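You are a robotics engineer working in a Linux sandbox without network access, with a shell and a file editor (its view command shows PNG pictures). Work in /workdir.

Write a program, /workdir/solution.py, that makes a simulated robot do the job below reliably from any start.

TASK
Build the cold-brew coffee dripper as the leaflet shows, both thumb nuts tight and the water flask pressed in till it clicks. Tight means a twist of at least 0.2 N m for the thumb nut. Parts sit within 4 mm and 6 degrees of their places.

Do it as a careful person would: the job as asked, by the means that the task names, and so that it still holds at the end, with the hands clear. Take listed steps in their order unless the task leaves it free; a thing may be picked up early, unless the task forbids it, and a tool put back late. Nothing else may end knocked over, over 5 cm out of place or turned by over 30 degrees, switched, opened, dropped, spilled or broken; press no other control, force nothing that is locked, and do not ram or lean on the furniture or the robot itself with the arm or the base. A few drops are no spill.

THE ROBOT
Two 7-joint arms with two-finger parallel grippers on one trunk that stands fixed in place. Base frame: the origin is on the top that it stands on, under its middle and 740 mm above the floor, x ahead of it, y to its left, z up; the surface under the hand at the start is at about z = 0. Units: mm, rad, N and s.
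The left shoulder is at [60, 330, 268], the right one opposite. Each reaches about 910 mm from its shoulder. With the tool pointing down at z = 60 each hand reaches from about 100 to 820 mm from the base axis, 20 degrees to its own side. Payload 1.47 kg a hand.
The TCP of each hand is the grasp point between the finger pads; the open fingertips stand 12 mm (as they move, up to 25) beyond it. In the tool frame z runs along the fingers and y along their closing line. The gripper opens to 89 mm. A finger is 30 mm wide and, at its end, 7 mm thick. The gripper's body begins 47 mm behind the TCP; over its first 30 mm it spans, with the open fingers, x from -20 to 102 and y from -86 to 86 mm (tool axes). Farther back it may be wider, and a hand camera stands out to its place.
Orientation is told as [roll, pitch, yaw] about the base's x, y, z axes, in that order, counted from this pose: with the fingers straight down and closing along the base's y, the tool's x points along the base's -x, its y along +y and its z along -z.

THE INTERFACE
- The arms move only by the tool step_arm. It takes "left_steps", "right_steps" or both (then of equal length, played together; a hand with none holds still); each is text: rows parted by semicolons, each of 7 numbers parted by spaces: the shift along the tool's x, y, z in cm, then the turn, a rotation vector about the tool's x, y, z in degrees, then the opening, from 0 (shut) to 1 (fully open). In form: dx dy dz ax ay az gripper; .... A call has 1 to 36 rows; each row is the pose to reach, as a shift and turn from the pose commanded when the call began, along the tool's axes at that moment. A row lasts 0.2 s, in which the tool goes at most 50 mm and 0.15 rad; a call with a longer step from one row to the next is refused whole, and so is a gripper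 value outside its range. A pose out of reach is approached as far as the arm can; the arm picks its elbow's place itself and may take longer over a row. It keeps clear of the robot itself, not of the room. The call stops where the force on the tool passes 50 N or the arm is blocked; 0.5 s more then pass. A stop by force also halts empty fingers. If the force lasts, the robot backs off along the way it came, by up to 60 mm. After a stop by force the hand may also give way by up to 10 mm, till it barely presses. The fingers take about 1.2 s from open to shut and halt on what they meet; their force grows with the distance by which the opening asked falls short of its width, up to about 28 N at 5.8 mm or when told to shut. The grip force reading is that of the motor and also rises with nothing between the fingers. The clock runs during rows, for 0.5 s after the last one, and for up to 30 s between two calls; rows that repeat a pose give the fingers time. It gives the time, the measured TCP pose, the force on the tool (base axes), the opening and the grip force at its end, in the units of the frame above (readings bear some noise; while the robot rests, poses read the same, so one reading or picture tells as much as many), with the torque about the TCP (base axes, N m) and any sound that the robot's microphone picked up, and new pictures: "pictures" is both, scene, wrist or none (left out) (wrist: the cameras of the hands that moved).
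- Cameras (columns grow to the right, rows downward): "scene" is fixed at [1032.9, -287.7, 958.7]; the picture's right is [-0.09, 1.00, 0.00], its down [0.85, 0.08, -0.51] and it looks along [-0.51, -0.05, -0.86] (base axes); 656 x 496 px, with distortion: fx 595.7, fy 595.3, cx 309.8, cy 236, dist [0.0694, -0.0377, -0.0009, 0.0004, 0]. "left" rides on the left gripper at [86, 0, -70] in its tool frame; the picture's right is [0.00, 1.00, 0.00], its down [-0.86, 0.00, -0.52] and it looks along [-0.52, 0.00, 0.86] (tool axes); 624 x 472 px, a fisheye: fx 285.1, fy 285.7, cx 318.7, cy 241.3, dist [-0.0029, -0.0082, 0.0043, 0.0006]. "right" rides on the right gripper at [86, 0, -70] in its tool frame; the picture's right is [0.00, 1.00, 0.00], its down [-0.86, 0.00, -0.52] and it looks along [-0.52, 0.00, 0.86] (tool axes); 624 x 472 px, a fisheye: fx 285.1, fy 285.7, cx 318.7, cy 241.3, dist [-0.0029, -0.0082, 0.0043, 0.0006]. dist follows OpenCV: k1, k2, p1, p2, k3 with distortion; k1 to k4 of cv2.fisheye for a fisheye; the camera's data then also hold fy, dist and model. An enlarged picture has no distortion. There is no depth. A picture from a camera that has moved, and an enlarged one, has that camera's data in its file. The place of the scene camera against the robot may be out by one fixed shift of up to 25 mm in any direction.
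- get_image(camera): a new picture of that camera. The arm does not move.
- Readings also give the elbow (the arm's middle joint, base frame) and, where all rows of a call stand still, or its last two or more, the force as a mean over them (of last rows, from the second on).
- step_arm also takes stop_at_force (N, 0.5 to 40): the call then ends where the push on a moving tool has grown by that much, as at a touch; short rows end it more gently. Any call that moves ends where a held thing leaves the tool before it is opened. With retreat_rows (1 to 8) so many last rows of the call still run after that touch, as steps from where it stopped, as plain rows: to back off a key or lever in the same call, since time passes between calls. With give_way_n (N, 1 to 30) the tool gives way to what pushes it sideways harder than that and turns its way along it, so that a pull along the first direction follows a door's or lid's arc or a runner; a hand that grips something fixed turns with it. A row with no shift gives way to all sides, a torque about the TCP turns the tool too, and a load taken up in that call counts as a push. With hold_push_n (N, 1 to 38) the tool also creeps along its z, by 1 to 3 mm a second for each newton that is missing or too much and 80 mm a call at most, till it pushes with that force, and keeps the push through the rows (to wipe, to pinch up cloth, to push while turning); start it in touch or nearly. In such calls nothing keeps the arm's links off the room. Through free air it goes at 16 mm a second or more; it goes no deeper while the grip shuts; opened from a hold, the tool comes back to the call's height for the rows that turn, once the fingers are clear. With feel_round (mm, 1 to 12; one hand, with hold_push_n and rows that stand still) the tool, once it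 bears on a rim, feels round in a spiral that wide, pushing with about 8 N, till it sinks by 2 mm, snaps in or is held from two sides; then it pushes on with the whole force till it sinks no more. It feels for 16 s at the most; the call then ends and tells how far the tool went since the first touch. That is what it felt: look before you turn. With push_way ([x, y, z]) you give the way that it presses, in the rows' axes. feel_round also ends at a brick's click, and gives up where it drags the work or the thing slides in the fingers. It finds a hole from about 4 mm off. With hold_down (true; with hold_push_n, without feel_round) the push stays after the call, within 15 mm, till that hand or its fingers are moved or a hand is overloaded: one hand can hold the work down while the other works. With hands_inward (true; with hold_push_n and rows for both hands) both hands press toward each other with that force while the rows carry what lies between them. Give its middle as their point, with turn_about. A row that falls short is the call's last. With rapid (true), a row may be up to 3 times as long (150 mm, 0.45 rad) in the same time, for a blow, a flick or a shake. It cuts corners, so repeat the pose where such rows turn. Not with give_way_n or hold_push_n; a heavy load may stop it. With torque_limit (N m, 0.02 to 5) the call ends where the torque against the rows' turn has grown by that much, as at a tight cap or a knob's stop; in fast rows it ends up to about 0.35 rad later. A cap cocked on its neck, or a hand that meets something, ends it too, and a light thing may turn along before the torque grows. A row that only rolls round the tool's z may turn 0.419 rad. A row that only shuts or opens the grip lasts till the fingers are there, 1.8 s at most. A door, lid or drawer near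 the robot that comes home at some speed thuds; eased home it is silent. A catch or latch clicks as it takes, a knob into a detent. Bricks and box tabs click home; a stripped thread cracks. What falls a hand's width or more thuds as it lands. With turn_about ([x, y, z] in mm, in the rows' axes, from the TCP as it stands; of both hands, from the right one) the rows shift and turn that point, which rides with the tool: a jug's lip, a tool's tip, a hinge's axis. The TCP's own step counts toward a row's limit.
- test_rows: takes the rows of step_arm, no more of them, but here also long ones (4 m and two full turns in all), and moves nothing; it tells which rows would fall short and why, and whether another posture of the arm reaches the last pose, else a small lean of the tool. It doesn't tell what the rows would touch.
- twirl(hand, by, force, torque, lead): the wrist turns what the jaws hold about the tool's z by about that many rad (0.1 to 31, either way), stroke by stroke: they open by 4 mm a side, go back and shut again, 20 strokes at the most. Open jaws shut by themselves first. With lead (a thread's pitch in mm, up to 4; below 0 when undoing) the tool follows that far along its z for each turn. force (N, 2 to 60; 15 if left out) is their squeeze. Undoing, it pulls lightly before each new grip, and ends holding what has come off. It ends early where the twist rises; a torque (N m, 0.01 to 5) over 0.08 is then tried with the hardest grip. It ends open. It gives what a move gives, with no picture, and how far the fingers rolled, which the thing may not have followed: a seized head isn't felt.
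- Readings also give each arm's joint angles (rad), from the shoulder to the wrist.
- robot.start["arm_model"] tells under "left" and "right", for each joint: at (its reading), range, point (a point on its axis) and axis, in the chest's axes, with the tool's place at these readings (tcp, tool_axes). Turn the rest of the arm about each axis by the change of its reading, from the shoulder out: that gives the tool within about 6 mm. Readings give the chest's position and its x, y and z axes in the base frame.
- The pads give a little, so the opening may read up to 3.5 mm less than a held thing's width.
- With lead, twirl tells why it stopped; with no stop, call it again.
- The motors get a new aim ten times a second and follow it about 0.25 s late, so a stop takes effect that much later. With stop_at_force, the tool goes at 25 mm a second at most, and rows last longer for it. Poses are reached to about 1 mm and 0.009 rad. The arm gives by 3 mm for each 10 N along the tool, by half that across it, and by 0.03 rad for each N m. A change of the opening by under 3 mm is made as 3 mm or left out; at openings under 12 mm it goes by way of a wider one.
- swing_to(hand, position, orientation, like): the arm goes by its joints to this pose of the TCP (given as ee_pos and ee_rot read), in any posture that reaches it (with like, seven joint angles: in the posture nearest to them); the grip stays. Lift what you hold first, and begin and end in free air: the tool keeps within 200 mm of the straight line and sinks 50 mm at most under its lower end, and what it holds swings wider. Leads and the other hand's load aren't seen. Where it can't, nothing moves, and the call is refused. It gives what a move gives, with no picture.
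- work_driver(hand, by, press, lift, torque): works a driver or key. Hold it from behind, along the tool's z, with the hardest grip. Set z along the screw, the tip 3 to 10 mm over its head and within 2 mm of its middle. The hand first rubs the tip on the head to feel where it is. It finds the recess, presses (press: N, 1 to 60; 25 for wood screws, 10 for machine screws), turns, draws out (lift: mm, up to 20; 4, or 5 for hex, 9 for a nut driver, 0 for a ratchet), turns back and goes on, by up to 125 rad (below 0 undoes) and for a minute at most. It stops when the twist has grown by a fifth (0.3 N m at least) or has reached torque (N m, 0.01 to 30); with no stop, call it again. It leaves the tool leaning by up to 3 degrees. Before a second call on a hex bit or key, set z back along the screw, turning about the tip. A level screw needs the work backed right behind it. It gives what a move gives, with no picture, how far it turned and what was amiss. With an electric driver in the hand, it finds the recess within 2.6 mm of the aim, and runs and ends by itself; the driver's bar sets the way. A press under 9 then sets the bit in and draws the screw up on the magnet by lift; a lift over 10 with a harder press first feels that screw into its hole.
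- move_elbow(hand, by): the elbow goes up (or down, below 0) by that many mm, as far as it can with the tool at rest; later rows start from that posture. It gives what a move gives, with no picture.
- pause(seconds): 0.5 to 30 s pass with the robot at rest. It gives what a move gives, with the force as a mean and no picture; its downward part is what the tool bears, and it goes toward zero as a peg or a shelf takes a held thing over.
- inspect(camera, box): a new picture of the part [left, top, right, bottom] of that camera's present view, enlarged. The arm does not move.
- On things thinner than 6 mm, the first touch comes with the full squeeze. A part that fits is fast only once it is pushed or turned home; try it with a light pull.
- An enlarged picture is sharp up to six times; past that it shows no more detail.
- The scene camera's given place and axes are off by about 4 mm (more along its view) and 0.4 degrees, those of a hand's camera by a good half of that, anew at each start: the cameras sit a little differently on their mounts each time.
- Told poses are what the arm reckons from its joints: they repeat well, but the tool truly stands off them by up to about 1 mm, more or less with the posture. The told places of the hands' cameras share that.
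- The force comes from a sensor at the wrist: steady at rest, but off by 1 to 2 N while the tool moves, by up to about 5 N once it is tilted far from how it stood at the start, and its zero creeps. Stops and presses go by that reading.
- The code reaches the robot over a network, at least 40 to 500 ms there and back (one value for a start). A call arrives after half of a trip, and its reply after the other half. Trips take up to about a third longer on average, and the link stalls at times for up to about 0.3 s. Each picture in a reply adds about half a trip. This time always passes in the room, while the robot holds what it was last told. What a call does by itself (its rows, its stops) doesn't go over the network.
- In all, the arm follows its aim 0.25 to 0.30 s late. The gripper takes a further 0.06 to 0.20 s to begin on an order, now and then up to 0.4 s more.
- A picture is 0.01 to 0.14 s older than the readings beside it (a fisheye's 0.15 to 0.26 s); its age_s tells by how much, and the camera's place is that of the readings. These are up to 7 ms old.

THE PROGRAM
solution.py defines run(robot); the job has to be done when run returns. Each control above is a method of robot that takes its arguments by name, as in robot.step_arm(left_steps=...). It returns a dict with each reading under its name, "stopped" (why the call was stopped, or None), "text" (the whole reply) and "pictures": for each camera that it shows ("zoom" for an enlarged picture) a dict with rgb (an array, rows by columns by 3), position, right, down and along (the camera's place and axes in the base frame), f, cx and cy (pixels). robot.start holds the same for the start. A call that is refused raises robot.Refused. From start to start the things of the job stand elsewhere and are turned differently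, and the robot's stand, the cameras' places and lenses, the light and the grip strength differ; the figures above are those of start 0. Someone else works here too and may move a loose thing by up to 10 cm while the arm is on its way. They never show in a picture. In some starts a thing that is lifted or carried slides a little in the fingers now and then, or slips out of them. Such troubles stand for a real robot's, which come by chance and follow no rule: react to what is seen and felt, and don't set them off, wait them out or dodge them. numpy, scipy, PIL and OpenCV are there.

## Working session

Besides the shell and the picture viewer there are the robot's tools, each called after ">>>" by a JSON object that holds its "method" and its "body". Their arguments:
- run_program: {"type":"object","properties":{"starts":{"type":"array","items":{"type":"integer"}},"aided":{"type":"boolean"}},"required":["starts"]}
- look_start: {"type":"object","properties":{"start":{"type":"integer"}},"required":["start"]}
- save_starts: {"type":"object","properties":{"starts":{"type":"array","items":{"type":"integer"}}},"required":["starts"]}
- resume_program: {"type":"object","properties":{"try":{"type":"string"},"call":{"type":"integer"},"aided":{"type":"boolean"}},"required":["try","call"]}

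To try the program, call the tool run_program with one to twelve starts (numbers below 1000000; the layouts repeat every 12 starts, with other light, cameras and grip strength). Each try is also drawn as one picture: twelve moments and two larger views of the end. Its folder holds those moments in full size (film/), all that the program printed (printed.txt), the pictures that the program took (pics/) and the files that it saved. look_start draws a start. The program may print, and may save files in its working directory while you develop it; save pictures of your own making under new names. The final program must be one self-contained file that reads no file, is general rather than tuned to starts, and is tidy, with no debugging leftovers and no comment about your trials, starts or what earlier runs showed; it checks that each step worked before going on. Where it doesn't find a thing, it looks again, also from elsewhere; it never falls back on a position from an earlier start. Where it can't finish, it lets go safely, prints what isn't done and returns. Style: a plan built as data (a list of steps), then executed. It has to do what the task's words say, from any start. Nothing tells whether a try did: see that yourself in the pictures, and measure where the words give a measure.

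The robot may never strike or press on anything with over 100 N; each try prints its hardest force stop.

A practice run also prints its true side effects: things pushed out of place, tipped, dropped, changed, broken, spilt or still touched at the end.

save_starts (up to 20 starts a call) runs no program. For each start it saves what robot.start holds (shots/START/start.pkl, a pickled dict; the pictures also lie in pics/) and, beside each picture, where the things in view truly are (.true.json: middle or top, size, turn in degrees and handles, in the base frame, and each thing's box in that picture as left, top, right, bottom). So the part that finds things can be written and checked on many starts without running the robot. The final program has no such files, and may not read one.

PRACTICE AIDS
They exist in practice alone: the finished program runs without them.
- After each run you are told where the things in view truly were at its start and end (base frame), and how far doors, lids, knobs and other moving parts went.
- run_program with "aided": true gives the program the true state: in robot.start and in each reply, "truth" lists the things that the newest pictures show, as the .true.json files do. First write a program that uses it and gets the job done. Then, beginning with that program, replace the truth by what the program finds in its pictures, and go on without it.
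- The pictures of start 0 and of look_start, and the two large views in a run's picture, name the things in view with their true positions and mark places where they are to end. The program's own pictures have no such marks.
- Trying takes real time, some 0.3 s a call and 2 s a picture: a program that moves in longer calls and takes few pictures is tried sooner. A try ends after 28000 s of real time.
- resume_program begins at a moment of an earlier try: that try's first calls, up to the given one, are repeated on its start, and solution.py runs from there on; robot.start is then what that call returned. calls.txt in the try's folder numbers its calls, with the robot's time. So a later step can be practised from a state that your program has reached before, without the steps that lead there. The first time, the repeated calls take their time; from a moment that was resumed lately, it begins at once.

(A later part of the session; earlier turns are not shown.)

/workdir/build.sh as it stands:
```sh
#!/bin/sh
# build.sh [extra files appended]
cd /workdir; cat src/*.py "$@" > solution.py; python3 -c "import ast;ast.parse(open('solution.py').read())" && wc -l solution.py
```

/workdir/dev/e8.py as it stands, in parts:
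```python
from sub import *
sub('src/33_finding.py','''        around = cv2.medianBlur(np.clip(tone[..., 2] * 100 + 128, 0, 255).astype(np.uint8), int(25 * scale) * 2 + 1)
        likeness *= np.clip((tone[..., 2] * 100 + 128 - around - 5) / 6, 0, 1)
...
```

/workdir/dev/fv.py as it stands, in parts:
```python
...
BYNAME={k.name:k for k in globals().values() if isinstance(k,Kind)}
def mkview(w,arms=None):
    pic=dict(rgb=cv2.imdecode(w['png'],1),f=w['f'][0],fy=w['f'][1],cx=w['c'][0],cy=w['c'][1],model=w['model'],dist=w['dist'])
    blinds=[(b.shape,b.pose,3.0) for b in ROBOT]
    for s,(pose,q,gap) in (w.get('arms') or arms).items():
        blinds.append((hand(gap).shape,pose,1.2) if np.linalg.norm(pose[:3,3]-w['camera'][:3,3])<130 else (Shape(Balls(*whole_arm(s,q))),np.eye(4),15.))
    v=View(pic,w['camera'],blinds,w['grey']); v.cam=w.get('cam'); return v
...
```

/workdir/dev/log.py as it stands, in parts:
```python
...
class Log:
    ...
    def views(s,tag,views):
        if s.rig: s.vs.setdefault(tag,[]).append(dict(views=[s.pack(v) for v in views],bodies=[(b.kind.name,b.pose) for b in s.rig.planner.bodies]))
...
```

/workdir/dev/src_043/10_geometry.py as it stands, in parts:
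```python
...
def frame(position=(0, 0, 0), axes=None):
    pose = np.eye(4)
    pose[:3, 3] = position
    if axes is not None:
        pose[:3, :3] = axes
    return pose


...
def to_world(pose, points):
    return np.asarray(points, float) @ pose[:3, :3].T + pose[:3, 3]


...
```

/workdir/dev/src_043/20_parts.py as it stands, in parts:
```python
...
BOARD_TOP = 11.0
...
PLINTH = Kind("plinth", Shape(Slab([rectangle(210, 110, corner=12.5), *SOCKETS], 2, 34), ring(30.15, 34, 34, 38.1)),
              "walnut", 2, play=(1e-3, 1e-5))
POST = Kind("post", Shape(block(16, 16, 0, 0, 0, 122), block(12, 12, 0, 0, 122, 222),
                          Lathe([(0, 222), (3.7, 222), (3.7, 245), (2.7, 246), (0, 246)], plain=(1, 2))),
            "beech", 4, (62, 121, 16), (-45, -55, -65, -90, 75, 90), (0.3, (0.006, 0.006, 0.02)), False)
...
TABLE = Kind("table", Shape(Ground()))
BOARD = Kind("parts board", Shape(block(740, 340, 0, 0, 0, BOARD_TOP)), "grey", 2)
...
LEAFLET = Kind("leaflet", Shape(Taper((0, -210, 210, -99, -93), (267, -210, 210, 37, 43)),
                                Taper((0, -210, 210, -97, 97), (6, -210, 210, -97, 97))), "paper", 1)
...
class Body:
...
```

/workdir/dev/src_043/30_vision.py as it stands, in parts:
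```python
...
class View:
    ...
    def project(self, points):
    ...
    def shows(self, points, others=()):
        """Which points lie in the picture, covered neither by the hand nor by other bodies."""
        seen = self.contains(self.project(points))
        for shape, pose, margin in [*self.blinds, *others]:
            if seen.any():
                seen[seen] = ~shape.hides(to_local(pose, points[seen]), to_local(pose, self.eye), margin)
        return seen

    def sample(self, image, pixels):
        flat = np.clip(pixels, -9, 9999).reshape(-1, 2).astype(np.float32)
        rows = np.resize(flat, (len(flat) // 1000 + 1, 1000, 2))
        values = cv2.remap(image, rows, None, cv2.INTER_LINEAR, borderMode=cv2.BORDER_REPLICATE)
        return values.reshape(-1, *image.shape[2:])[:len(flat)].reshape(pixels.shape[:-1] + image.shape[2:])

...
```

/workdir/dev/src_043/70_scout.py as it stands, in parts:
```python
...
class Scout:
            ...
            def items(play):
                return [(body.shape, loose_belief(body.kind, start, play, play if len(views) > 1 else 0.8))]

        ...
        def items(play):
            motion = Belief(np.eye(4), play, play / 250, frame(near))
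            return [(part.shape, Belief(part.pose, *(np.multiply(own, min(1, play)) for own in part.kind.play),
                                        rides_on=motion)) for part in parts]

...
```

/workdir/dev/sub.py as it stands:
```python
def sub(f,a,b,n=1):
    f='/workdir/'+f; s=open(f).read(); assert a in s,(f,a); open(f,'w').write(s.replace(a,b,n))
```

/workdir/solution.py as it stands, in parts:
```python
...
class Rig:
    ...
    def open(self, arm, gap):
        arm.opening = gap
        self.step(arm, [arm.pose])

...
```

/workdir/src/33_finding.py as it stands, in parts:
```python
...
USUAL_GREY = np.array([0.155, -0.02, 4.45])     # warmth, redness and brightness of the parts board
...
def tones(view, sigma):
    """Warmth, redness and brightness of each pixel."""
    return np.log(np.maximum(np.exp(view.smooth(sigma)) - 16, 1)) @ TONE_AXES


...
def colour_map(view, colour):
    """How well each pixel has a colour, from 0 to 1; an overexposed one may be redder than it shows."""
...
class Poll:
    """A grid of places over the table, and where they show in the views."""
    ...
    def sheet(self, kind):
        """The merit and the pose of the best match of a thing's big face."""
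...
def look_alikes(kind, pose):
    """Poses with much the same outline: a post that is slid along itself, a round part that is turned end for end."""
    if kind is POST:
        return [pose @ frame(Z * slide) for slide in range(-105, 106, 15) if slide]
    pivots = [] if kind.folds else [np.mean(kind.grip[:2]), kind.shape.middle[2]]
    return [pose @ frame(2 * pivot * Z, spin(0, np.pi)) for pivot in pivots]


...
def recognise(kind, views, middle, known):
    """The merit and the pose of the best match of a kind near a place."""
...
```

```bash
cd /workdir/dev; grep -n "plinth\|sheets\|cal " ../runs/043_start160/log.txt | head -20; grep -n "plinth\|sheets\|cal " ../runs/043_start164/log.txt | head -20; cat > t80.py <<'EOF'
"""t80.py every: recognise(PLINTH) from spots scattered round the true place"""
from fv import *
import os,multiprocessing as mp
cv2.setNumThreads(1)
dirs=[os.path.dirname(f) for f in sorted(glob.glob('/workdir/runs/*/views.pkl')) if f.split('/')[-2]>='021']
def job(d):
    V=L(d+'/views.pkl')
    if 'over' not in V or 'tour' not in V: return None
    F=L(d+'/fits.pkl')
    cal=[e for e in F if e['tag']=='calibrate' and e['ag'][0]>.65]
    if not cal: return None
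    true=cal[0]['items'][0][1]
    out=[]
    for e in V['over']:
        vs=[mkview(w) for w in e['views']]
        scene,fresh=vs[0],vs[1:]
        for v in vs: v.grey=USUAL_GREY
        poll=Poll(vs,frame((400,0,0)),(600,950),[],12,np.arange(BOARD_TOP,300,36))
        board=Body(BOARD,poll.sheet(BOARD)[1])
        grid=list(itertools.product(range(-360,361,15),range(-160,161,15),[BOARD_TOP])); pts=to_world(board.pose,grid)
        for group in ([scene],fresh):
            g=np.median(np.vstack([v.sample(tones(v,.8),v.project(pts[v.shows(pts)])) for v in group]),0)
            for v in group: v.grey=g
        colour_map.cache_clear()
        known=[Body(TABLE,frame()),board,Body(LEAFLET,poll.sheet(LEAFLET)[1])]
        poll=Poll(fresh,board.pose,(480,280),[],heights=(25,45))
        spots=poll.spots(PLINTH,known,3)
        finds=[recognise(PLINTH,fresh,spot,known) for spot in spots]
        m,p=max(finds,key=merit_of)
        out.append((float(round(m,2)),float(np.linalg.norm(p[:2,3]-true[:2,3]).round(1)),[int(np.linalg.norm(s[:2]-true[:2,3])) for s in spots]))
    return d.split('/')[-1],out
if __name__=='__main__':
    ds=dirs[::-1][::int(sys.argv[1])]+[d for d in dirs if d.endswith(('160','164','t34','t81','t40'))]
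    R=[r for r in mp.Pool(2).map(job,list(dict.fromkeys(ds))) if r]
    for r in R:
        if any(o[1]>7 or o[0]<.7 for o in r[1]) or len(r[1])>1: print(r)
    print(len(R),np.percentile([r[1][0][0] for r in R],[0,10,50,100]))
EOF
time python3 t80.py 10
```

```text
14:sheets 0.80 ('parts board', ([ 388., -230.,    0.]), 135) ('leaflet', ([ 388., -722.,    0.]), 126)
15:plinth 0.71 [[  -0.71   -0.71   -0.    326.77]  [   0.71   -0.71    0.   -241.48]  [  -0.      0.      1.     12.89]  [   0.      0.      0.      1.  ]]
21:  fit#0 calibrate plinth | 0.36 p6 [-0.8 -0.5 -0.8] [-0.1 -0.  -0.1]
22:cal [-1.54 -0.48  0.68 -0.    0.    0.  ] [ 327.72 -241.69   12.08]
23:SETBACK the plinth isn't where it seemed 
34:sheets 0.81 ('parts board', ([ 388., -230.,    0.]), 135) ('leaflet', ([ 388., -722.,    0.]), 126)
35:plinth 0.69 [[  -0.71   -0.71   -0.    326.55]  [   0.71   -0.71    0.   -241.69]  [  -0.     -0.      1.     12.92]  [   0.      0.      0.      1.  ]]
41:  fit#1 calibrate plinth | 0.36 p6 [-0.8 -1.  -0.7] [-0.2 -0.  -0.2]
42:cal [-1.69 -0.18  0.61 -0.    0.    0.  ] [ 327.8  -241.57   12.21]
43:SETBACK the plinth isn't where it seemed 
54:sheets 0.79 ('parts board', ([ 388., -230.,    0.]), 135) ('leaflet', ([ 388., -722.,    0.]), 126)
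55:plinth 1.04 [[  -0.71   -0.71   -0.    352.89]  [   0.71   -0.71    0.   -268.41]  [  -0.     -0.      1.     13.4 ]  [   0.      0.      0.      1.  ]]
61:  fit#2 calibrate plinth | 0.92 p6 [-1.  -1.1 -1.3] [-0.1 -0.   0.1]
62:cal [-2.03 -0.51  1.28 -0.    0.   -0.  ] [ 354.38 -268.31   12.07]
176:  fit#21 track_dripper plinth | 0.95 p1.2 [-0.   0.5 -1.1] [ 0.3 -0.2 -0. ]
180:  fit#23 track_dripper plinth | 0.93 p0.5 [-0.2 -0.1 -0. ] [-0.1  0.  -0. ]
184:  fit#25 track_dripper plinth | 0.92 p0.2 [ 0.2 -0.1 -0. ] [-0.  0.  0.]
191:  fit#26 track_dripper plinth | 0.91 p1.2 [-0.   0.5 -0.1] [-0.2  0.1 -0. ]
217:  fit#32 track_dripper plinth | 0.88 p1.2 [-0.2 -0.1  0.2] [ 0.3 -0.2  0. ]
221:  fit#34 track_dripper plinth | 0.87 p0.5 [ 0.1 -0.1  0. ] [ 0.  0. -0.]
15:sheets 0.79 ('parts board', ([ 400., -242.,    0.]), 135) ('leaflet', ([ 352., -662.,    0.]), 147)
16:plinth 0.60 [[  -0.71   -0.71   -0.    328.38]  [   0.71   -0.71    0.   -248.51]  [  -0.     -0.      1.     11.68]  [   0.      0.      0.      1.  ]]
22:  fit#0 calibrate plinth | 0.30 p6 [-0.1 -4.1 -0.5] [-0.   0.   0.1]
23:cal [-1.28  0.59  5.84 -0.    0.01  0.  ] [ 331.34 -245.64   11.14]
24:SETBACK the plinth isn't where it seemed 
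35:sheets 0.81 ('parts board', ([ 400., -242.,    0.]), 135) ('leaflet', ([ 352., -662.,    0.]), 147)
36:plinth 0.91 [[  -0.71   -0.71   -0.    351.35]  [   0.71   -0.71    0.   -271.27]  [  -0.     -0.      1.     13.78]  [   0.      0.      0.      1.  ]]
42:  fit#1 calibrate plinth | 0.91 p6 [-0.8 -4.  -1.7] [-0.   0.1  0.1]
43:cal [-1.15  1.    5.87 -0.    0.01  0.  ] [ 354.74 -268.96   12.05]
146:  fit#18 track_dripper plinth | 0.95 p1.2 [ 0.1  0.8 -1.3] [ 0.2 -0.2 -0. ]
150:  fit#20 track_dripper plinth | 0.94 p0.5 [0.  0.4 0.1] [-0.  0.  0.]
154:  fit#22 track_dripper plinth | 0.94 p0.2 [-0.1 -0.1  0.1] [-0. -0. -0.]
161:  fit#23 track_dripper plinth | 0.78 p1.2 [ 0.3  0.3 -0.4] [-0.1  0.1 -0. ]
181:  fit#29 track_dripper plinth | 0.84 p1.2 [-0.8 -0.1  0.3] [ 0.1 -0.2  0. ]
185:  fit#31 track_dripper plinth | 0.86 p0.5 [ 0.2 -0.2 -0.1] [-0.  0.  0.]
189:  fit#33 track_dripper plinth | 0.84 p0.2 [ 0.1  0.2 -0.2] [-0. -0. -0.]
200:  fit#35 track_dripper plinth | 0.83 p1.2 [ 0.   0.1 -0. ] [-0.1  0.1  0. ]
220:  fit#41 track_dripper plinth | 0.83 p1.2 [ 0.2 -0.2  0.8] [ 0.1 -0.2 -0. ]
224:  fit#43 track_dripper plinth | 0.89 p0.5 [0.  0.3 0.5] [-0.   0.1 -0. ]
228:  fit#45 track_dripper plinth | 0.95 p0.2 [ 0.2 -0.   0.1] [-0.  0. -0.]
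('026_start40', [(0.9, 2.7, [53, 51, 313]), (0.89, 2.6, [53, 51, 313])])
('027_start81', [(0.83, 5.0, [55, 50, 310]), (1.01, 0.8, [48, 43, 311])])
('043_start160', [(0.99, 1.5, [55, 56, 311]), (1.02, 1.1, [55, 56, 311]), (1.01, 1.5, [55, 56, 311])])
('043_start164', [(0.87, 4.2, [53, 52, 308]), (0.91, 4.1, [53, 52, 308])])
16 [0.82  0.845 0.93  1.03 ]
real	0m41.430s
user	1m18.132s
sys	0m0.387s
```

```bash
cd /workdir/dev; cat > t81.py <<'EOF'
"""t81.py every: recognise(PLINTH) from spots scattered round the true place"""
from fv import *
import os,multiprocessing as mp
cv2.setNumThreads(1)
dirs=[os.path.dirname(f) for f in sorted(glob.glob('/workdir/runs/*/views.pkl')) if f.split('/')[-2]>='021']
def job(d):
    V=L(d+'/views.pkl')
    if 'over' not in V or 'tour' not in V: return None
    F=L(d+'/fits.pkl')
    cal=[e for e in F if e['tag']=='calibrate' and e['ag'][0]>.65]
    if not cal: return None
    true=cal[0]['items'][0][1]
    e=V['over'][0]; fresh=[mkview(w) for w in e['views']][1:]
    known=[Body(BYNAME[n],p) for n,p in V['tour'][0]['bodies'] if BYNAME[n] in (TABLE,BOARD,LEAFLET)]
    board=next(b for b in known if b.kind is BOARD)
    grid=list(itertools.product(range(-360,361,15),range(-160,161,15),[BOARD_TOP])); pts=to_world(board.pose,grid)
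    g=np.median(np.vstack([v.sample(tones(v,.8),v.project(pts[v.shows(pts)])) for v in fresh]),0)
    for v in fresh: v.grey=g
    out=[]
    for off in ((55,10),(-55,-10),(70,-15),(-70,15),(40,25),(-40,-25)):
        m,p=recognise(PLINTH,fresh,to_world(true,[*off,25]),known)
        out.append(np.linalg.norm(p[:2,3]-true[:2,3]))
    return d.split('/')[-1],np.round(out)
if __name__=='__main__':
    ds=dirs[::-1][::int(sys.argv[1])]+[d for d in dirs if d.endswith(('160','164','t34','t81','t40'))]
    R=[r for r in mp.Pool(2).map(job,list(dict.fromkeys(ds))) if r]
    for r in R: print(r)
    print((np.array([r[1] for r in R])>8).mean())
EOF
time python3 t81.py 10
python3 - <<'EOF'
from sub import *
sub('src/33_finding.py','''    """Poses with much the same outline: a post that is slid along itself, a round part that is turned end for end."""
    if kind is POST:
        return [pose @ frame(Z * slide) for slide in range(-105, 106, 15) if slide]
''','''    """Poses with much the same outline: a long part that is slid along itself, a round one turned end for end."""
    if kind is POST:
        return [pose @ frame(Z * slide) for slide in range(-105, 106, 15) if slide]
    if kind is PLINTH:
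        return [pose @ frame(X * slide) for slide in range(-75, 76, 15) if slide]
''')
EOF
time python3 t81.py 10
```

```text
('043_start166', array([ 4.,  4., 74., 70.,  4.,  4.]))
('043_start156', array([ 6., 47.,  6., 66.,  6.,  6.]))
('037_start134', array([ 1.,  1.,  1., 72.,  1.,  1.]))
('033_start124', array([ 1.,  1., 72., 70.,  1.,  1.]))
('031_start114', array([57.,  4.,  4., 69.,  4.,  4.]))
('030_start97', array([ 2., 46., 75.,  2.,  2.,  2.]))
('029_start95', array([ 2.,  2.,  2., 70.,  2.,  1.]))
('029_start85', array([2., 2., 2., 2., 2., 2.]))
('026_start69', array([52.,  1.,  1., 72.,  1.,  1.]))
('022_start48', array([47., 43., 69., 37.,  6.,  6.]))
('021_start36', array([ 1.,  1., 75., 74.,  1.,  1.]))
('022_start34', array([ 1.,  1.,  1., 36.,  1.,  1.]))
('026_start40', array([ 3.,  3., 70., 63.,  3.,  3.]))
('027_start81', array([ 5.,  5., 71., 72.,  5.,  5.]))
('043_start160', array([ 2.,  2., 72., 71.,  2.,  2.]))
('043_start164', array([ 4.,  4., 29.,  4.,  4.,  4.]))
0.2916666666666667
('043_start166', array([4., 4., 3., 4., 4., 4.]))
('043_start156', array([6., 5., 6., 6., 6., 6.]))
('037_start134', array([1., 1., 1., 1., 1., 1.]))
('033_start124', array([1., 1., 1., 1., 1., 1.]))
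('031_start114', array([9., 4., 4., 4., 4., 4.]))
('030_start97', array([2., 2., 2., 2., 2., 2.]))
('029_start95', array([2., 2., 2., 2., 2., 1.]))
('029_start85', array([2., 2., 2., 2., 2., 2.]))
('026_start69', array([2., 1., 1., 1., 1., 1.]))
('022_start48', array([ 2., 12.,  6.,  6.,  6.,  6.]))
('021_start36', array([1., 1., 1., 1., 1., 1.]))
('022_start34', array([1., 1., 1., 1., 1., 1.]))
('026_start40', array([3., 3., 4., 3., 3., 3.]))
('027_start81', array([5., 5., 5., 5., 5., 5.]))
('043_start160', array([2., 2., 2., 2., 2., 2.]))
('043_start164', array([4., 4., 4., 4., 4., 4.]))
0.020833333333333332
real	0m22.220s
user	0m40.786s
sys	0m0.416s

real	1m3.766s
user	2m0.540s
sys	0m0.403s
```

>>> {"method": "save_starts", "body": {"starts": [1000,1001,1002,1003,1004,1005,1006,1007,1008,1009,1010,1011,1012,1013,1014,1015,1016,1017,1018,1019]}}

```text
shots/1000: start.pkl, pics/000_scene.true.json, pics/000_right.true.json, pics/000_left.true.json
shots/1001: start.pkl, pics/000_scene.true.json, pics/000_right.true.json, pics/000_left.true.json
shots/1002: start.pkl, pics/000_scene.true.json, pics/000_right.true.json, pics/000_left.true.json
shots/1003: start.pkl, pics/000_scene.true.json, pics/000_right.true.json, pics/000_left.true.json
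shots/1004: start.pkl, pics/000_scene.true.json, pics/000_right.true.json, pics/000_left.true.json
shots/1005: start.pkl, pics/000_scene.true.json, pics/000_right.true.json, pics/000_left.true.json
shots/1006: start.pkl, pics/000_scene.true.json, pics/000_right.true.json, pics/000_left.true.json
shots/1007: start.pkl, pics/000_scene.true.json, pics/000_right.true.json, pics/000_left.true.json
shots/1008: start.pkl, pics/000_scene.true.json, pics/000_right.true.json, pics/000_left.true.json
shots/1009: start.pkl, pics/000_scene.true.json, pics/000_right.true.json, pics/000_left.true.json
shots/1010: start.pkl, pics/000_scene.true.json, pics/000_right.true.json, pics/000_left.true.json
shots/1011: start.pkl, pics/000_scene.true.json, pics/000_right.true.json, pics/000_left.true.json
shots/1012: start.pkl, pics/000_scene.true.json, pics/000_right.true.json, pics/000_left.true.json
shots/1013: start.pkl, pics/000_scene.true.json, pics/000_right.true.json, pics/000_left.true.json
shots/1014: start.pkl, pics/000_scene.true.json, pics/000_right.true.json, pics/000_left.true.json
shots/1015: start.pkl, pics/000_scene.true.json, pics/000_right.true.json, pics/000_left.true.json
shots/1016: start.pkl, pics/000_scene.true.json, pics/000_right.true.json, pics/000_left.true.json
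shots/1017: start.pkl, pics/000_scene.true.json, pics/000_right.true.json, pics/000_left.true.json
shots/1018: start.pkl, pics/000_scene.true.json, pics/000_right.true.json, pics/000_left.true.json
shots/1019: start.pkl, pics/000_scene.true.json, pics/000_right.true.json, pics/000_left.true.json
```

```bash
cd /workdir; cat src/80_work.py
```

```text
# ---------------------------------------------------------------- handling


def differs(a, b, distance, angle):
    return np.any(np.array(apart(a, b)) > (distance, angle))


def has_slid(arm, grip):
    """Whether a held part lies markedly otherwise in the hand than in an earlier grip."""
    top = frame(Z * arm.held.kind.grip[1])
    return differs(arm.grip @ top, grip @ top, 5, 0.09)


def over(arm, seat, height):
    """The tool pose, nearest to the present one, that holds a part squarely at a height over its seat."""
    body = arm.held
    axes = turn_onto(body.pose[:3, 2], seat.pose[:3, 2]) @ body.pose[:3, :3]
    if body.kind.folds:
        axes = axes @ spin(2, wrap(body.kind.folds * yaw_of(axes.T @ seat.pose[:3, 0])) / body.kind.folds)
    return frame(seat.pose[:3, 3] + height * Z, axes) @ inverse(arm.grip)


def height_over(arm, seat):
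    return arm.held.pose[2, 3] - seat.pose[2, 3]


class Hands:
    """Takes parts up and sets them down."""

    def __init__(self, rig, scout):
        self.rig, self.planner, self.scout = rig, rig.planner, scout
        self.origin = None      # the seat from which the held part was taken
        self.taken = None       # the side and the tool pose with which it was taken

    def approach(self, body, visit):
        """Brings an open hand to a part, looking at that on the way; gives the arm."""
        arm, tool = self.rig.arms[visit.side], inverse(visit.grip)
        self.scout.prepare(arm)
        self.rig.withdraw(arm, visit.opening)
        with self.planner.venturing(arm.side, visit.pose):
            self.rig.swing(arm, visit.back_joints)
        for way, pace in ((35, 10), (0, 4)):
            view = self.rig.close_up(arm.side, around(body, 15))
            if body.home is None and not self.scout.track(view, body):
                raise Astray(body, "isn't where it was")
            if body.home is not None and not self.scout.track_dripper([view], body.middle):
                raise Astray(self.scout.one(PLINTH), "isn't where it was")
            goal = body.pose @ tool
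            if differs(goal, visit.pose, 9, 0.2):
                raise Setback(f"the {body.kind.name} has moved")
            with self.planner.venturing(arm.side, visit.pose):
                self.rig.glide(arm, shifted(goal, -way * goal[:3, 2]), pace, stop_at_force=6)
        return arm

    def sees_in_hand(self, arm, view=None):
        return self.scout.track_held(view or self.rig.close_up(arm.side, around(arm.held, 15)), arm)

    def look_in_hand(self, arm, view=None):
        if not self.sees_in_hand(arm, view):
            self.rig.settle()
            raise Astray(arm.held, "doesn't lie in the hand as it should")

    def pick(self, body, visit, entry=0.0):
        """Takes a part up, out of a guide as deep as entry; gives the arm."""
        arm = self.approach(body, visit)
        self.origin, self.taken = Seat(body.pose, entry), (arm.side, visit.pose)
        self.rig.open(arm, 0)
        if abs(arm.gap + 0.3 - body.kind.grip[2]) > 3:
            self.planner.barred.append(self.taken)
            self.rig.open(arm, visit.opening)
            raise Astray(body, "isn't between the fingers as it should be")
        arm.hold(body, arm.pose @ with_axis_across(inverse(arm.pose) @ body.pose, body.kind))
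        lifts = [shifted(arm.pose, pose[:3, 3] - visit.pose[:3, 3]) for pose in visit.lifts]
        if self.rig.step(arm, lifts, stop_at_force=15)["stopped"]:
            self.rig.settle()
            raise Setback(f"the {body.kind.name} caught on something")
        self.look_in_hand(arm)
        return arm

    def descend(self, arm, seat, gate):
        """Lowers a held part till it meets something, slowly at the gate and near its seat."""
        heights = [height_over(arm, seat)]
        while heights[-1] > -6:
            heights.append(heights[-1] - (4 if 8 < heights[-1] < gate - 4 else 1))
        self.rig.step(arm, [shifted(arm.pose, (height - heights[0]) * Z) for height in heights], stop_at_force=5)

    def release(self, arm, visit):
        """Opens the hand and takes it back along its axis."""
        arm.held = None
        self.rig.open(arm, visit.opening)
        self.rig.glide(arm, shifted(arm.pose, visit.backs[-1][:3, 3] - visit.pose[:3, 3]), 10, stop_at_force=8)

    def carry(self, arm, seats):
        """Takes a held part to above one of some seats; gives the visit there, or None if there is no way."""
        for _ in range(4):
            visit = self.planner.placing(arm.side, arm.held, seats, arm.grip)
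            with contextlib.suppress(NoWay):
                if visit:
                    with self.planner.venturing(arm.side, visit.pose):
                        self.rig.swing(arm, visit.lift_joints)
                return visit
        return None

    def put_down(self, arm, seats):
        """Sets a held part down in one of some seats; tells whether there was a way to."""
        body = arm.held
        visit = self.carry(arm, seats)
        if not visit:
            return False
        self.sees_in_hand(arm)
        seat = Seat(visit.pose @ visit.grip)
        self.rig.step(arm, straight(arm.pose, over(arm, seat, 8), 8), stop_at_force=5)
        self.descend(arm, seat, 0)
        self.release(arm, visit)
        if not self.scout.track(self.rig.close_up(arm.side, around(body, 15)), body):
            raise Astray(body, "didn't stay where it was put")
        return True

    def resting_places(self, body):
        """Groups of free seats for a part: upright if it can stand, and lying if it is round or long."""
        ways = (body.kind.stands, AXES, 0), (body.kind.folds != 2, spin(1, np.pi / 2), 2)
        return [self.planner.resting_places(body, attitude, lift) for suits, attitude, lift in ways if suits]

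    def put_aside(self, arm):
        """Sets a held part down on a free spot, or else where it came from; at worst as it hangs in the hand."""
        self.rig.withdraw(arm)
        groups = self.resting_places(arm.held)
        askew = [self.planner.resting_places(arm.held, POINTING_DOWN @ arm.grip[:3, :3], lift) for lift in (2, 8, 16)]
        if any(self.put_down(arm, seats) for seats in (groups[0], [self.origin], groups[-1], *askew)):
            self.planner.barred.append(self.taken)

    def stopovers(self, body, goal, axial):
        """The free seats from which a part can go on to a goal, and then those from which it can go to these."""
        free, goals = sum(self.resting_places(body), []), [goal]
        for axial in (axial, False):
            goals = [seat for seat in free if goals and self.planner.leads_on(body, seat, goals, axial)]
            free = [seat for seat in free if seat not in goals]
            yield goals

    def relay(self, body, entry, groups):
        """Takes a part to a seat of the first group that it can be taken to; tells whether there was one."""
        for seats in groups:
            visit = self.planner.transfer(body, seats, entry=entry)
            if visit:
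                arm = self.pick(body, visit, entry)
                if not self.put_down(arm, seats):
                    raise Setback(f"there is no way to set the {body.kind.name} down")
                return True
        return False


# ---------------------------------------------------------------- the steps


@dataclass
class Survey:
    """Finds the board, the leaflet, the plinth and the loose parts."""
    kinds: tuple
    title = "find the parts"
    action = "survey"


@dataclass
class Fit:
    """Sets a part on its hosts, with its foot at a place in the frame of each."""
    part: str
    kind: Kind
    hosts: tuple
    place: tuple
    entry: float        # how far above its place the part begins to be guided
    gate: float         # how far above its place the guide gets tight
    rest: float = 0.0   # how far above its place it comes to rest by itself
    action = "install"

    @property
    def title(self):
        return f"set in the {self.part}"


@dataclass
class Tighten:
    """Turns a nut till it takes a twist (N m)."""
    part: str
    torque: float
    title: str
    action = "tighten"


@dataclass
class Press:
    """Presses a part down by its rim, harder each time (N), till it clicks."""
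    part: str
    forces: tuple
    title: str
    action = "press"


ATTEMPTS = 20
STROKES = 25
THREAD_PITCH = 1.25
RIM_GAP = 49.0      # the opening at which both fingertips bear on the flask's rim


class Builder:
    """Carries out the steps of a plan."""

    def __init__(self, robot, plan):
        self.plan, self.bodies = plan, []
        self.rig = Rig(robot, self.bodies)
        self.planner, self.scout = self.rig.planner, Searcher(self.rig)
        self.hands = Hands(self.rig, self.scout)
        self.mishaps = Setback, robot.Refused, ValueError, LookupError, ArithmeticError, cv2.error
        self.fits = {step.part: step for step in plan if isinstance(step, Fit)}
        self.parts = {}         # the bodies of the dripper, by name
        self.done = []          # steps
        self.astray = []        # bodies that have to be found again
        self.at_nut = None      # the visit of a hand that has set a nut on and is still round it

    def carry_out(self):
        """Works through the plan; gives the steps that aren't done."""
        setbacks, troubled = collections.Counter(), False
        while left := [step for step in self.plan if step not in self.done]:
            step = left[0]
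            LOG.say("=====", step.title); LOG.save()  #DEV
            try:
                if troubled and self.parts:
                    self.recover(step)
                getattr(self, step.action)(step)
                self.done.append(step)
                self.planner.barred.clear()
                troubled = False
            except self.mishaps as setback:
                print(f"{step.title}: {setback}")
                LOG.say("SETBACK", setback, "" if isinstance(setback, Setback) else traceback.format_exc())  #DEV
                if isinstance(setback, (Astray, Knock)) and self.parts:
                    body = setback.body if isinstance(setback, Astray) else self.parts["plinth"]
                    self.astray += [body] * (body not in self.astray)
                setbacks[step.title] += getattr(setback, "weight", 1)
                troubled, self.at_nut = True, None
                if setbacks[step.title] >= ATTEMPTS:
                    break
        self.stand_clear()
        return left

    def clear_hands(self):
        """Leaves both hands empty and out from among things."""
        for arm in self.rig.arms.values():
            if arm.held:
                self.rig.open(arm, 0)
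                self.hands.put_aside(arm)
            if not arm.held and arm.opening == 0:
                self.rig.open(arm, min(FULL_GAP, arm.gap + 10))
            self.rig.withdraw(arm)

    def recover(self, step):
        """Puts down what is held, and finds again what has gone astray."""
        for body in self.astray:
            unsupported = gaps(around(body, 0), self.planner.things(body)).min() > 8
            if unsupported and body in self.planner.things() and body.home is None:
                self.bodies.remove(body)
        self.clear_hands()
        for body in sorted(self.astray, key=lambda body: body.kind is not PLINTH):
            if body.kind is PLINTH:
                self.scout.seek_dripper()
            elif all(arm.held is not body for arm in self.rig.arms.values()):
                poses = [body.pose] if body in self.bodies else []
                self.bodies[:] = [other for other in self.bodies if other is not body]
                if isinstance(step, Fit) and step.kind is body.kind and not poses and self.depth(step, body, 60):
                    poses = [shifted(self.seat(step).pose, step.rest * Z)]
                self.scout.seek(body.kind, poses, body.middle)
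            self.astray.remove(body)

    def stand_clear(self):
        for _ in range(3):
            with contextlib.suppress(*self.mishaps):
                self.clear_hands()
                for arm in self.rig.arms.values():
                    self.rig.park(arm)
                return

    def survey(self, step):
        self.scout.survey(step.kinds)
        self.parts["plinth"] = self.scout.one(PLINTH)

    def seat(self, step):
        """Where a step's part belongs, by the latest that is known of its hosts."""
        gates = np.array([to_world(self.parts[host].pose, step.place + step.gate * Z) for host in step.hosts])
        along = gates[0] - gates[1] if len(gates) == 2 else self.parts["plinth"].pose[:3, 0]
        return Seat(frame(gates.mean(0) - step.gate * Z, spin(2, yaw_of(along))), step.entry)

    def loose(self):
        return [body for body in self.bodies if body.kind.grip and body.home is None]

    def depth(self, step, body, within=15):
        """How far a part that is at the place of a step has to be lifted to be free of it; 0 if it is elsewhere."""
        offset = body.pose[:3, 3] - self.seat(step).pose[:3, 3]
        return max(1, step.entry - offset[2]) if np.hypot(*offset[:2]) < within and offset[2] > -10 else 0

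    def misfit(self, step, body, rest):
        """How far a part is from sitting in its place, or up to rest above it, as a share of what is allowed."""
        offset = body.pose[:3, 3] - self.seat(step).pose[:3, 3]
        offset[2] -= np.clip(offset[2], 0, rest)
        LOG.say("   seated?", offset, np.degrees(body.tilt))  #DEV
        return max(np.hypot(*offset[:2]) / 3.2, abs(offset[2]) / 2.8, body.tilt / np.radians(min(5, 0.8 * step.entry)))

    def fetch(self, step):
        """Takes up a part in a grip that suits its seat; one that lies wrong, or is hemmed in, is first moved."""
        for _ in range(4):
            parts = [body for body in self.loose() if body.kind is step.kind]
            for body in parts:
                entry = self.depth(step, body)
                visit = self.planner.transfer(body, [self.seat(step)], step.kind is NUT, entry)
                if visit:
                    return self.hands.pick(body, visit, entry)
            distances = {body: gaps(around(body, 0), parts, 99).min() for body in self.loose() if body not in parts}
            neighbours = sorted((body for body in distances if distances[body] < 70), key=distances.get)
            LOG.say("RELAY")  #DEV
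            moves = [(body, self.hands.stopovers(body, self.seat(step), step.kind is NUT)) for body in parts]
            moves += [(body, self.hands.resting_places(body)) for body in neighbours]
            if not any(self.hands.relay(body, self.depth(step, body), groups) for body, groups in moves):
                break
        self.planner.barred.clear()
        raise Astray(parts[0], "can't be gripped where it seems to be")

    def line_up(self, arm, step, grip, height, plays):
        """Measures the held part and its seat in one picture, and holds it at a height over that.

        Plays are how far (mm) the dripper may be off. Tells whether it could, which it can't if the part has slid
        or meets something.
        """
        gate = self.seat(step).pose[:3, 3] + step.gate * Z
        view = self.rig.close_up(arm.side, np.vstack([around(arm.held, 10), gate + 35 * AXES, gate - 35 * AXES]))
        self.hands.look_in_hand(arm, view)
        if not self.scout.track_dripper([view], gate, plays) and plays is PLAYS:
            raise Astray(self.parts["plinth"], "isn't where it was")
        if has_slid(arm, grip):
            return False
        goal = over(arm, self.seat(step), height)
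        LOG.say("   miss", (goal @ arm.grip - arm.held.pose)[:3, 3], "h", height_over(arm, self.seat(step)), "turn", np.degrees(apart(goal, arm.pose)[1]))  #DEV
        if apart(goal, arm.pose)[1] < 0.012:
            goal = shifted(arm.pose, (goal @ arm.grip - arm.held.pose)[:3, 3])
        return not self.rig.step(arm, straight(arm.pose, goal, 5), stop_at_force=5)["stopped"]

    def sink(self, arm, step):
        """Lowers the held part into its seat, feeling round where it catches; tells whether it got there.

        Feeling can tip a part in the fingers, so that the hand sinks without it; a look tells that apart.
        A nut tips so easily that it isn't pushed on unless it has given way.
        """
        seat, grip, heights = self.seat(step), arm.grip, []
        for slack, push in ((min(2.5, step.entry / 5), 10), (3, 10), (3.3, 16), (3.6, None)):
            self.hands.descend(arm, seat, step.gate)
            if heights and (not self.hands.sees_in_hand(arm) or has_slid(arm, grip)):
                LOG.say("   TIPPED")  #DEV
                return False
            heights.append(height_over(arm, seat))
            LOG.say("   stop at", height_over(arm, seat), arm.force)  #DEV
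            if heights[-1] < step.rest + slack:
                return True
            if not push or len(heights) > 2 and heights[-1] > max(heights[0], step.gate) - 3:
                return False
            self.rig.step(arm, [arm.pose] * 2, hold_push_n=push, feel_round=3, push_way=(-arm.pose[2, :3]).tolist())
            if step.kind is NUT and height_over(arm, seat) > max(heights[-1] - 1, step.rest + 2.5):
                return False

    def insert(self, arm, step):
        """Takes the held part to its seat and into it; gives the visit of the hand."""
        for _ in range(3):
            grip = arm.grip
            visit = self.hands.carry(arm, [self.seat(step)])
            if not visit:
                break
            if step.kind.folds == 2:
                self.rig.glide(arm, shifted(arm.pose, 55 * unit(arm.held.pose[:3, 1] * np.sign(
                    arm.held.pose[:3, 1] @ (SHOULDER[arm.side] - arm.pose[:3, 3])))))
            self.rig.sounds = ""
            stages = (step.entry + 15, PLAYS), (step.gate + 5, (0.5, 1.2)), (step.gate + 3, (0.2,))
            if all(self.line_up(arm, step, grip, *stage) for stage in stages) and self.sink(arm, step):
                return visit
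            rise = step.entry + 30 - height_over(arm, self.seat(step))
            if rise > 0:
                self.rig.glide(arm, shifted(arm.pose, rise * Z), 5, stop_at_force=25)
        raise Astray(arm.held, "doesn't go in")

    def verify(self, arm, step, body, rest):
        """Makes sure that a part that has been let go of sits at a height over its place.

        One picture does where it leaves no doubt, unless the seat is so shallow that the part could perch on its rim.
        """
        view = self.rig.close_up(arm.side, around(body, 25))
        self.scout.track_dripper([view], body.middle)
        if self.scout.track(view, body) and self.misfit(step, body, rest) < 0.75 and step.entry > 5:
            return
        views = self.scout.examine(body)
        if not views:
            raise Astray(body, "isn't in its place")
        self.scout.track_dripper(views, body.middle)
        if self.misfit(step, body, rest) > 1:
            raise Setback(f"the {step.part} doesn't sit right")

    def install(self, step):
        body = next((body for body in self.loose() if body.kind is step.kind and self.depth(step, body)
                     and self.misfit(step, body, step.rest) < 1), None)
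        if not body:
            arm = next((arm for arm in self.rig.arms.values() if arm.held), None) or self.fetch(step)
            body, visit = arm.held, self.insert(arm, step)
            if step.kind is NUT and np.hypot(*arm.grip[:2, 3]) < 1.5 and angle_between(arm.grip[:3, 2], -Z) < 0.06:
                self.at_nut, arm.held = visit, None
            else:
                self.hands.release(arm, visit)
                self.verify(arm, step, body, step.rest)
        self.adopt(step, body, step.rest)
        if not self.at_nut:
            self.scout.move_dripper(self.parts["plinth"].pose)

    def adopt(self, step, body, rest):
        """Makes a part one with the dripper, at a height over its place."""
        hosts = [self.parts[host].home for host in step.hosts]
        body.home = frame(np.mean([to_world(home, step.place) for home in hosts], 0) + rest * Z)
        body.pose = shifted(self.seat(step).pose, rest * Z)
        self.parts[step.part] = body

    def reach(self, body, tool):
        """The visit of a hand to a part of the dripper, with the tool at a pose in the part's frame."""
        for side in SIDES:
            visit = self.planner.placing(side, body, [Seat(body.pose, 30)], inverse(tool))
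            if visit:
                return visit
        self.planner.barred.clear()
        raise Setback(f"no hand gets to the {body.kind.name}")

    def run_down(self, arm, torque, place):
        """Turns the nut between the fingers down, stroke by stroke; tells whether it took the twist.

        The strokes are short enough to keep the elbow up off the dripper. Between them, the open hand goes to a
        place on the nut's axis and rolls back.
        """
        for _ in range(STROKES):
            stopped = self.rig.call("twirl", hand=arm.side, by=max(0.1, free_roll(arm, 1)), force=15, torque=torque,
                                    lead=THREAD_PITCH)["stopped"]
            if stopped:
                return "torque asked for" in stopped
            arm.opening = arm.gap
            goal = frame(place, turn_onto(arm.pose[:3, 2], -Z) @ arm.pose[:3, :3])
            self.rig.step(arm, straight(arm.pose, goal, 2), stop_at_force=6)
            angles = np.linspace(0, -free_roll(arm, -1), 14)
            self.rig.step(arm, [arm.pose @ frame(axes=spin(2, angle)) for angle in angles])
        return False

    def tighten(self, step):
        nut, fit_step, visit = self.parts[step.part], self.fits[step.part], self.at_nut
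        tool = next(tool for _, axial, tool in grips(NUT) if axial)
        if not visit:
            visit = self.reach(nut, tool)
            self.hands.approach(nut, visit)
        arm, self.at_nut = self.rig.arms[visit.side], None
        tight = self.run_down(arm, step.torque, to_world(self.seat(fit_step).pose, tool[:3, 3]))
        self.hands.release(arm, visit)
        self.adopt(fit_step, nut, 0)
        nut.home = None
        try:
            self.verify(arm, fit_step, nut, 0)
        except Setback as setback:
            height = nut.pose[2, 3] - self.seat(fit_step).pose[2, 3]
            if isinstance(setback, Astray) or not self.depth(fit_step, nut, 4):
                self.done.remove(fit_step)
            else:
                self.adopt(fit_step, nut, height)
            raise
        self.adopt(fit_step, nut, 0)
        if not tight:
            raise Setback(f"the {step.part} didn't take the twist")

    def press(self, step):
        body = self.parts[step.part]
        visit = self.reach(body, frame(Z * (body.shape.box[1, 2] + fingertip(RIM_GAP) + 5), POINTING_DOWN))
        visit.opening = RIM_GAP
        arm = self.hands.approach(body, visit)
        start = arm.pose
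        for force in step.forces:
            way = int(arm.pose[2, 3] - start[2, 3]) + 23
            self.rig.step(arm, [shifted(arm.pose, -k * Z) for k in range(1, way)],
                          **({"stop_at_force": force} if force <= 40 else {}))
            if clicked := any(sound in self.rig.sounds for sound in ("snap", "click")):
                break
        self.rig.glide(arm, shifted(start, 55 * Z), 10)
        if not clicked:
            raise Setback(f"the {step.part} didn't click")
        self.adopt(self.fits[step.part], body, 0)
```

```bash
cd /workdir/dev; cat > t82.py <<'EOF'
from fv import *
import os
R=[]
for f in sorted(glob.glob('/workdir/runs/*/views.pkl')):
    if f.split('/')[-2]<'021': continue
    V=L(f)
    if 'tour' not in V: continue
    w=V['tour'][0]['views'][0]
    d=os.path.dirname(f)
    p=sorted(glob.glob(d+'/pics/000_right.png'))
    m=None
    if p:
        im=cv2.imread(p[0])[...,::-1]; m=np.percentile(im[60:300,150:470].reshape(-1,3),50,axis=0)
    R.append((float(w['grey'][2]),d.split('/')[-1],np.round(w['grey'],2).tolist(),m))
R.sort(key=lambda r:r[0])
for r in R[:6]+R[-8:]: print(r)
print(np.mean([r[0] for r in R]),np.std([r[0] for r in R]))
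G=np.array([r[2] for r in R]); print(G.min(0),G.max(0),G.std(0))
EOF
python3 t82.py; ls ../shots ../shots/1000/pics; ls ../runs/043_start165 ../runs/043_start165/pics | head -20
```

```text
(4.4048919677734375, '033_start124', [0.09000000357627869, -0.019999999552965164, 4.400000095367432], array([102.,  92.,  71.]))
(4.4051008224487305, '043_start160', [0.23000000417232513, -0.019999999552965164, 4.409999847412109], array([136., 102.,  70.]))
(4.406045436859131, '031_start113', [0.18000000715255737, -0.03999999910593033, 4.409999847412109], array([115.,  94.,  63.]))
(4.4084858894348145, '043_start166', [0.18000000715255737, -0.029999999329447746, 4.409999847412109], array([105.,  93.,  66.]))
(4.409923553466797, '037_start131', [0.15000000596046448, -0.029999999329447746, 4.409999847412109], array([93., 85., 61.]))
(4.431304931640625, '029_start94', [0.1899999976158142, -0.029999999329447746, 4.429999828338623], array([105.,  93.,  66.]))
(4.724401950836182, '026_start69', [0.10000000149011612, -0.009999999776482582, 4.71999979019165], array([109.,  99.,  81.]))
(4.749286651611328, '027_start81', [0.15000000596046448, -0.009999999776482582, 4.75], array([135., 119.,  88.]))
(4.759479999542236, '021_start45', [0.20000000298023224, -0.0, 4.760000228881836], array([150., 123.,  93.]))
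(4.7667436599731445, '031_start117', [0.17000000178813934, -0.019999999552965164, 4.769999980926514], array([153., 137.,  99.]))
(4.773464202880859, '026_start53', [0.17000000178813934, 0.0, 4.769999980926514], array([141., 121.,  91.]))
(4.8254499435424805, '033_start125', [0.09000000357627869, -0.009999999776482582, 4.829999923706055], array([127., 119.,  96.]))
(4.841137886047363, '031_start116', [0.05999999865889549, -0.009999999776482582, 4.840000152587891], array([140., 131., 106.]))
(4.988621711730957, '043_start165', [0.17000000178813934, -0.05000000074505806, 4.989999771118164], array([193., 177., 124.]))
4.581061812280451 0.09947708706953673
[ 0.01 -0.06  4.4 ] [0.27 0.07 4.99] [0.046 0.022 0.1  ]
../shots:
0
1
10
1000
1001
1002
1003
1004
1005
1006
1007
1008
1009
1010
1011
1012
1013
1014
1015
1016
1017
1018
1019
11
12
13
14
15
16
17
18
19
2
20
21
22
23
3
4
5
6
7
8
9

../shots/1000/pics:
000_left.json
000_left.png
000_left.true.json
000_right.json
000_right.png
000_right.true.json
000_scene.json
000_scene.png
000_scene.true.json
../runs/043_start165:
calls.txt
film
film.png
fits.pkl
log.txt
pics
printed.txt
solution.py
views.pkl

../runs/043_start165/pics:
000_left.json
000_left.png
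000_right.json
000_right.png
000_scene.json
000_scene.png
009_scene.json
009_scene.png
```

```bash
cd /workdir/dev; cat > t83.py <<'EOF'
import cv2,glob,numpy as np,collections,sys
R=collections.defaultdict(list)
for d in glob.glob('/workdir/runs/*start*')+glob.glob('/workdir/shots/*'):
    s=int(d.split('start')[1].split('_')[0]) if 'start' in d else int(d.split('/')[-1])
    row=[]
    for c in ('right','left','scene'):
        im=cv2.imread(f'{d}/pics/000_{c}.png')
        if im is None: break
        row.append(np.log(im[40:300,120:500].reshape(-1,3).astype(float)+1).mean(0)[::-1])
    if len(row)==3: R[s]=np.array(row)
by=collections.defaultdict(list)
for s,r in R.items(): by[s%12].append(r)
D={s:r-np.median(by[s%12],0) for s,r in R.items()}
for k,c in enumerate(('right','left','scene')):
    o=sorted(D,key=lambda s:D[s][k].mean())
    print(c,[(s,round(float(D[s][k].mean()),2)) for s in o[:5]+o[-8:]])
    o=sorted(D,key=lambda s:D[s][k][0]-D[s][k][2])
    print('  warm',[(s,round(float(D[s][k][0]-D[s][k][2]),2)) for s in o[:4]+o[-4:]])
print(len(D))
EOF
python3 t83.py
```

```text
right [(1014, -0.29), (138, -0.26), (7, -0.25), (24, -0.24), (51, -0.23), (163, 0.22), (117, 0.23), (50, 0.24), (43, 0.24), (155, 0.24), (1019, 0.25), (30, 0.25), (165, 0.46)]
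  warm [(34, -0.22), (150, -0.21), (96, -0.19), (6, -0.18), (1015, 0.16), (44, 0.16), (40, 0.17), (134, 0.21)]
left [(48, -0.4), (1014, -0.29), (129, -0.28), (151, -0.27), (1015, -0.26), (99, 0.15), (118, 0.16), (101, 0.18), (116, 0.19), (47, 0.2), (53, 0.2), (130, 0.2), (165, 0.25)]
  warm [(5, -0.2), (53, -0.19), (35, -0.18), (116, -0.18), (166, 0.18), (165, 0.19), (10, 0.21), (130, 0.22)]
scene [(159, -0.28), (57, -0.23), (42, -0.21), (17, -0.21), (44, -0.2), (39, 0.2), (46, 0.21), (11, 0.21), (33, 0.22), (9, 0.22), (31, 0.23), (112, 0.25), (1019, 0.41)]
  warm [(21, -0.21), (9, -0.19), (34, -0.18), (1017, -0.15), (42, 0.16), (1010, 0.16), (129, 0.18), (1015, 0.19)]
165[ WARN:0@0.458] global loadsave.cpp:275 findDecoder imread_('/workdir/runs/040_start143/pics/000_right.png'): can't open/read file: check file path/integrity
[ WARN:0@1.613] global loadsave.cpp:275 findDecoder imread_('/workdir/runs/028_start65/pics/000_right.png'): can't open/read file: check file path/integrity
[ WARN:0@2.858] global loadsave.cpp:275 findDecoder imread_('/workdir/runs/041_start143/pics/000_right.png'): can't open/read file: check file path/integrity
[ WARN:0@3.306] global loadsave.cpp:275 findDecoder imread_('/workdir/runs/039_start143/pics/000_right.png'): can't open/read file: check file path/integrity
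[ WARN:0@4.166] global loadsave.cpp:275 findDecoder imread_('/workdir/runs/020_start24/pics/000_right.png'): can't open/read file: check file path/integrity
[ WARN:0@4.308] global loadsave.cpp:275 findDecoder imread_('/workdir/runs/042_start143/pics/000_right.png'): can't open/read file: check file path/integrity
```

```bash
cd /workdir; ./build.sh dev/log.py; cp solution.py dev/solution_044.py; python3 -c "import ast;ast.parse(open('solution.py').read())"; wc -l solution.py
```

```text
2663 solution.py
2663 solution.py
```

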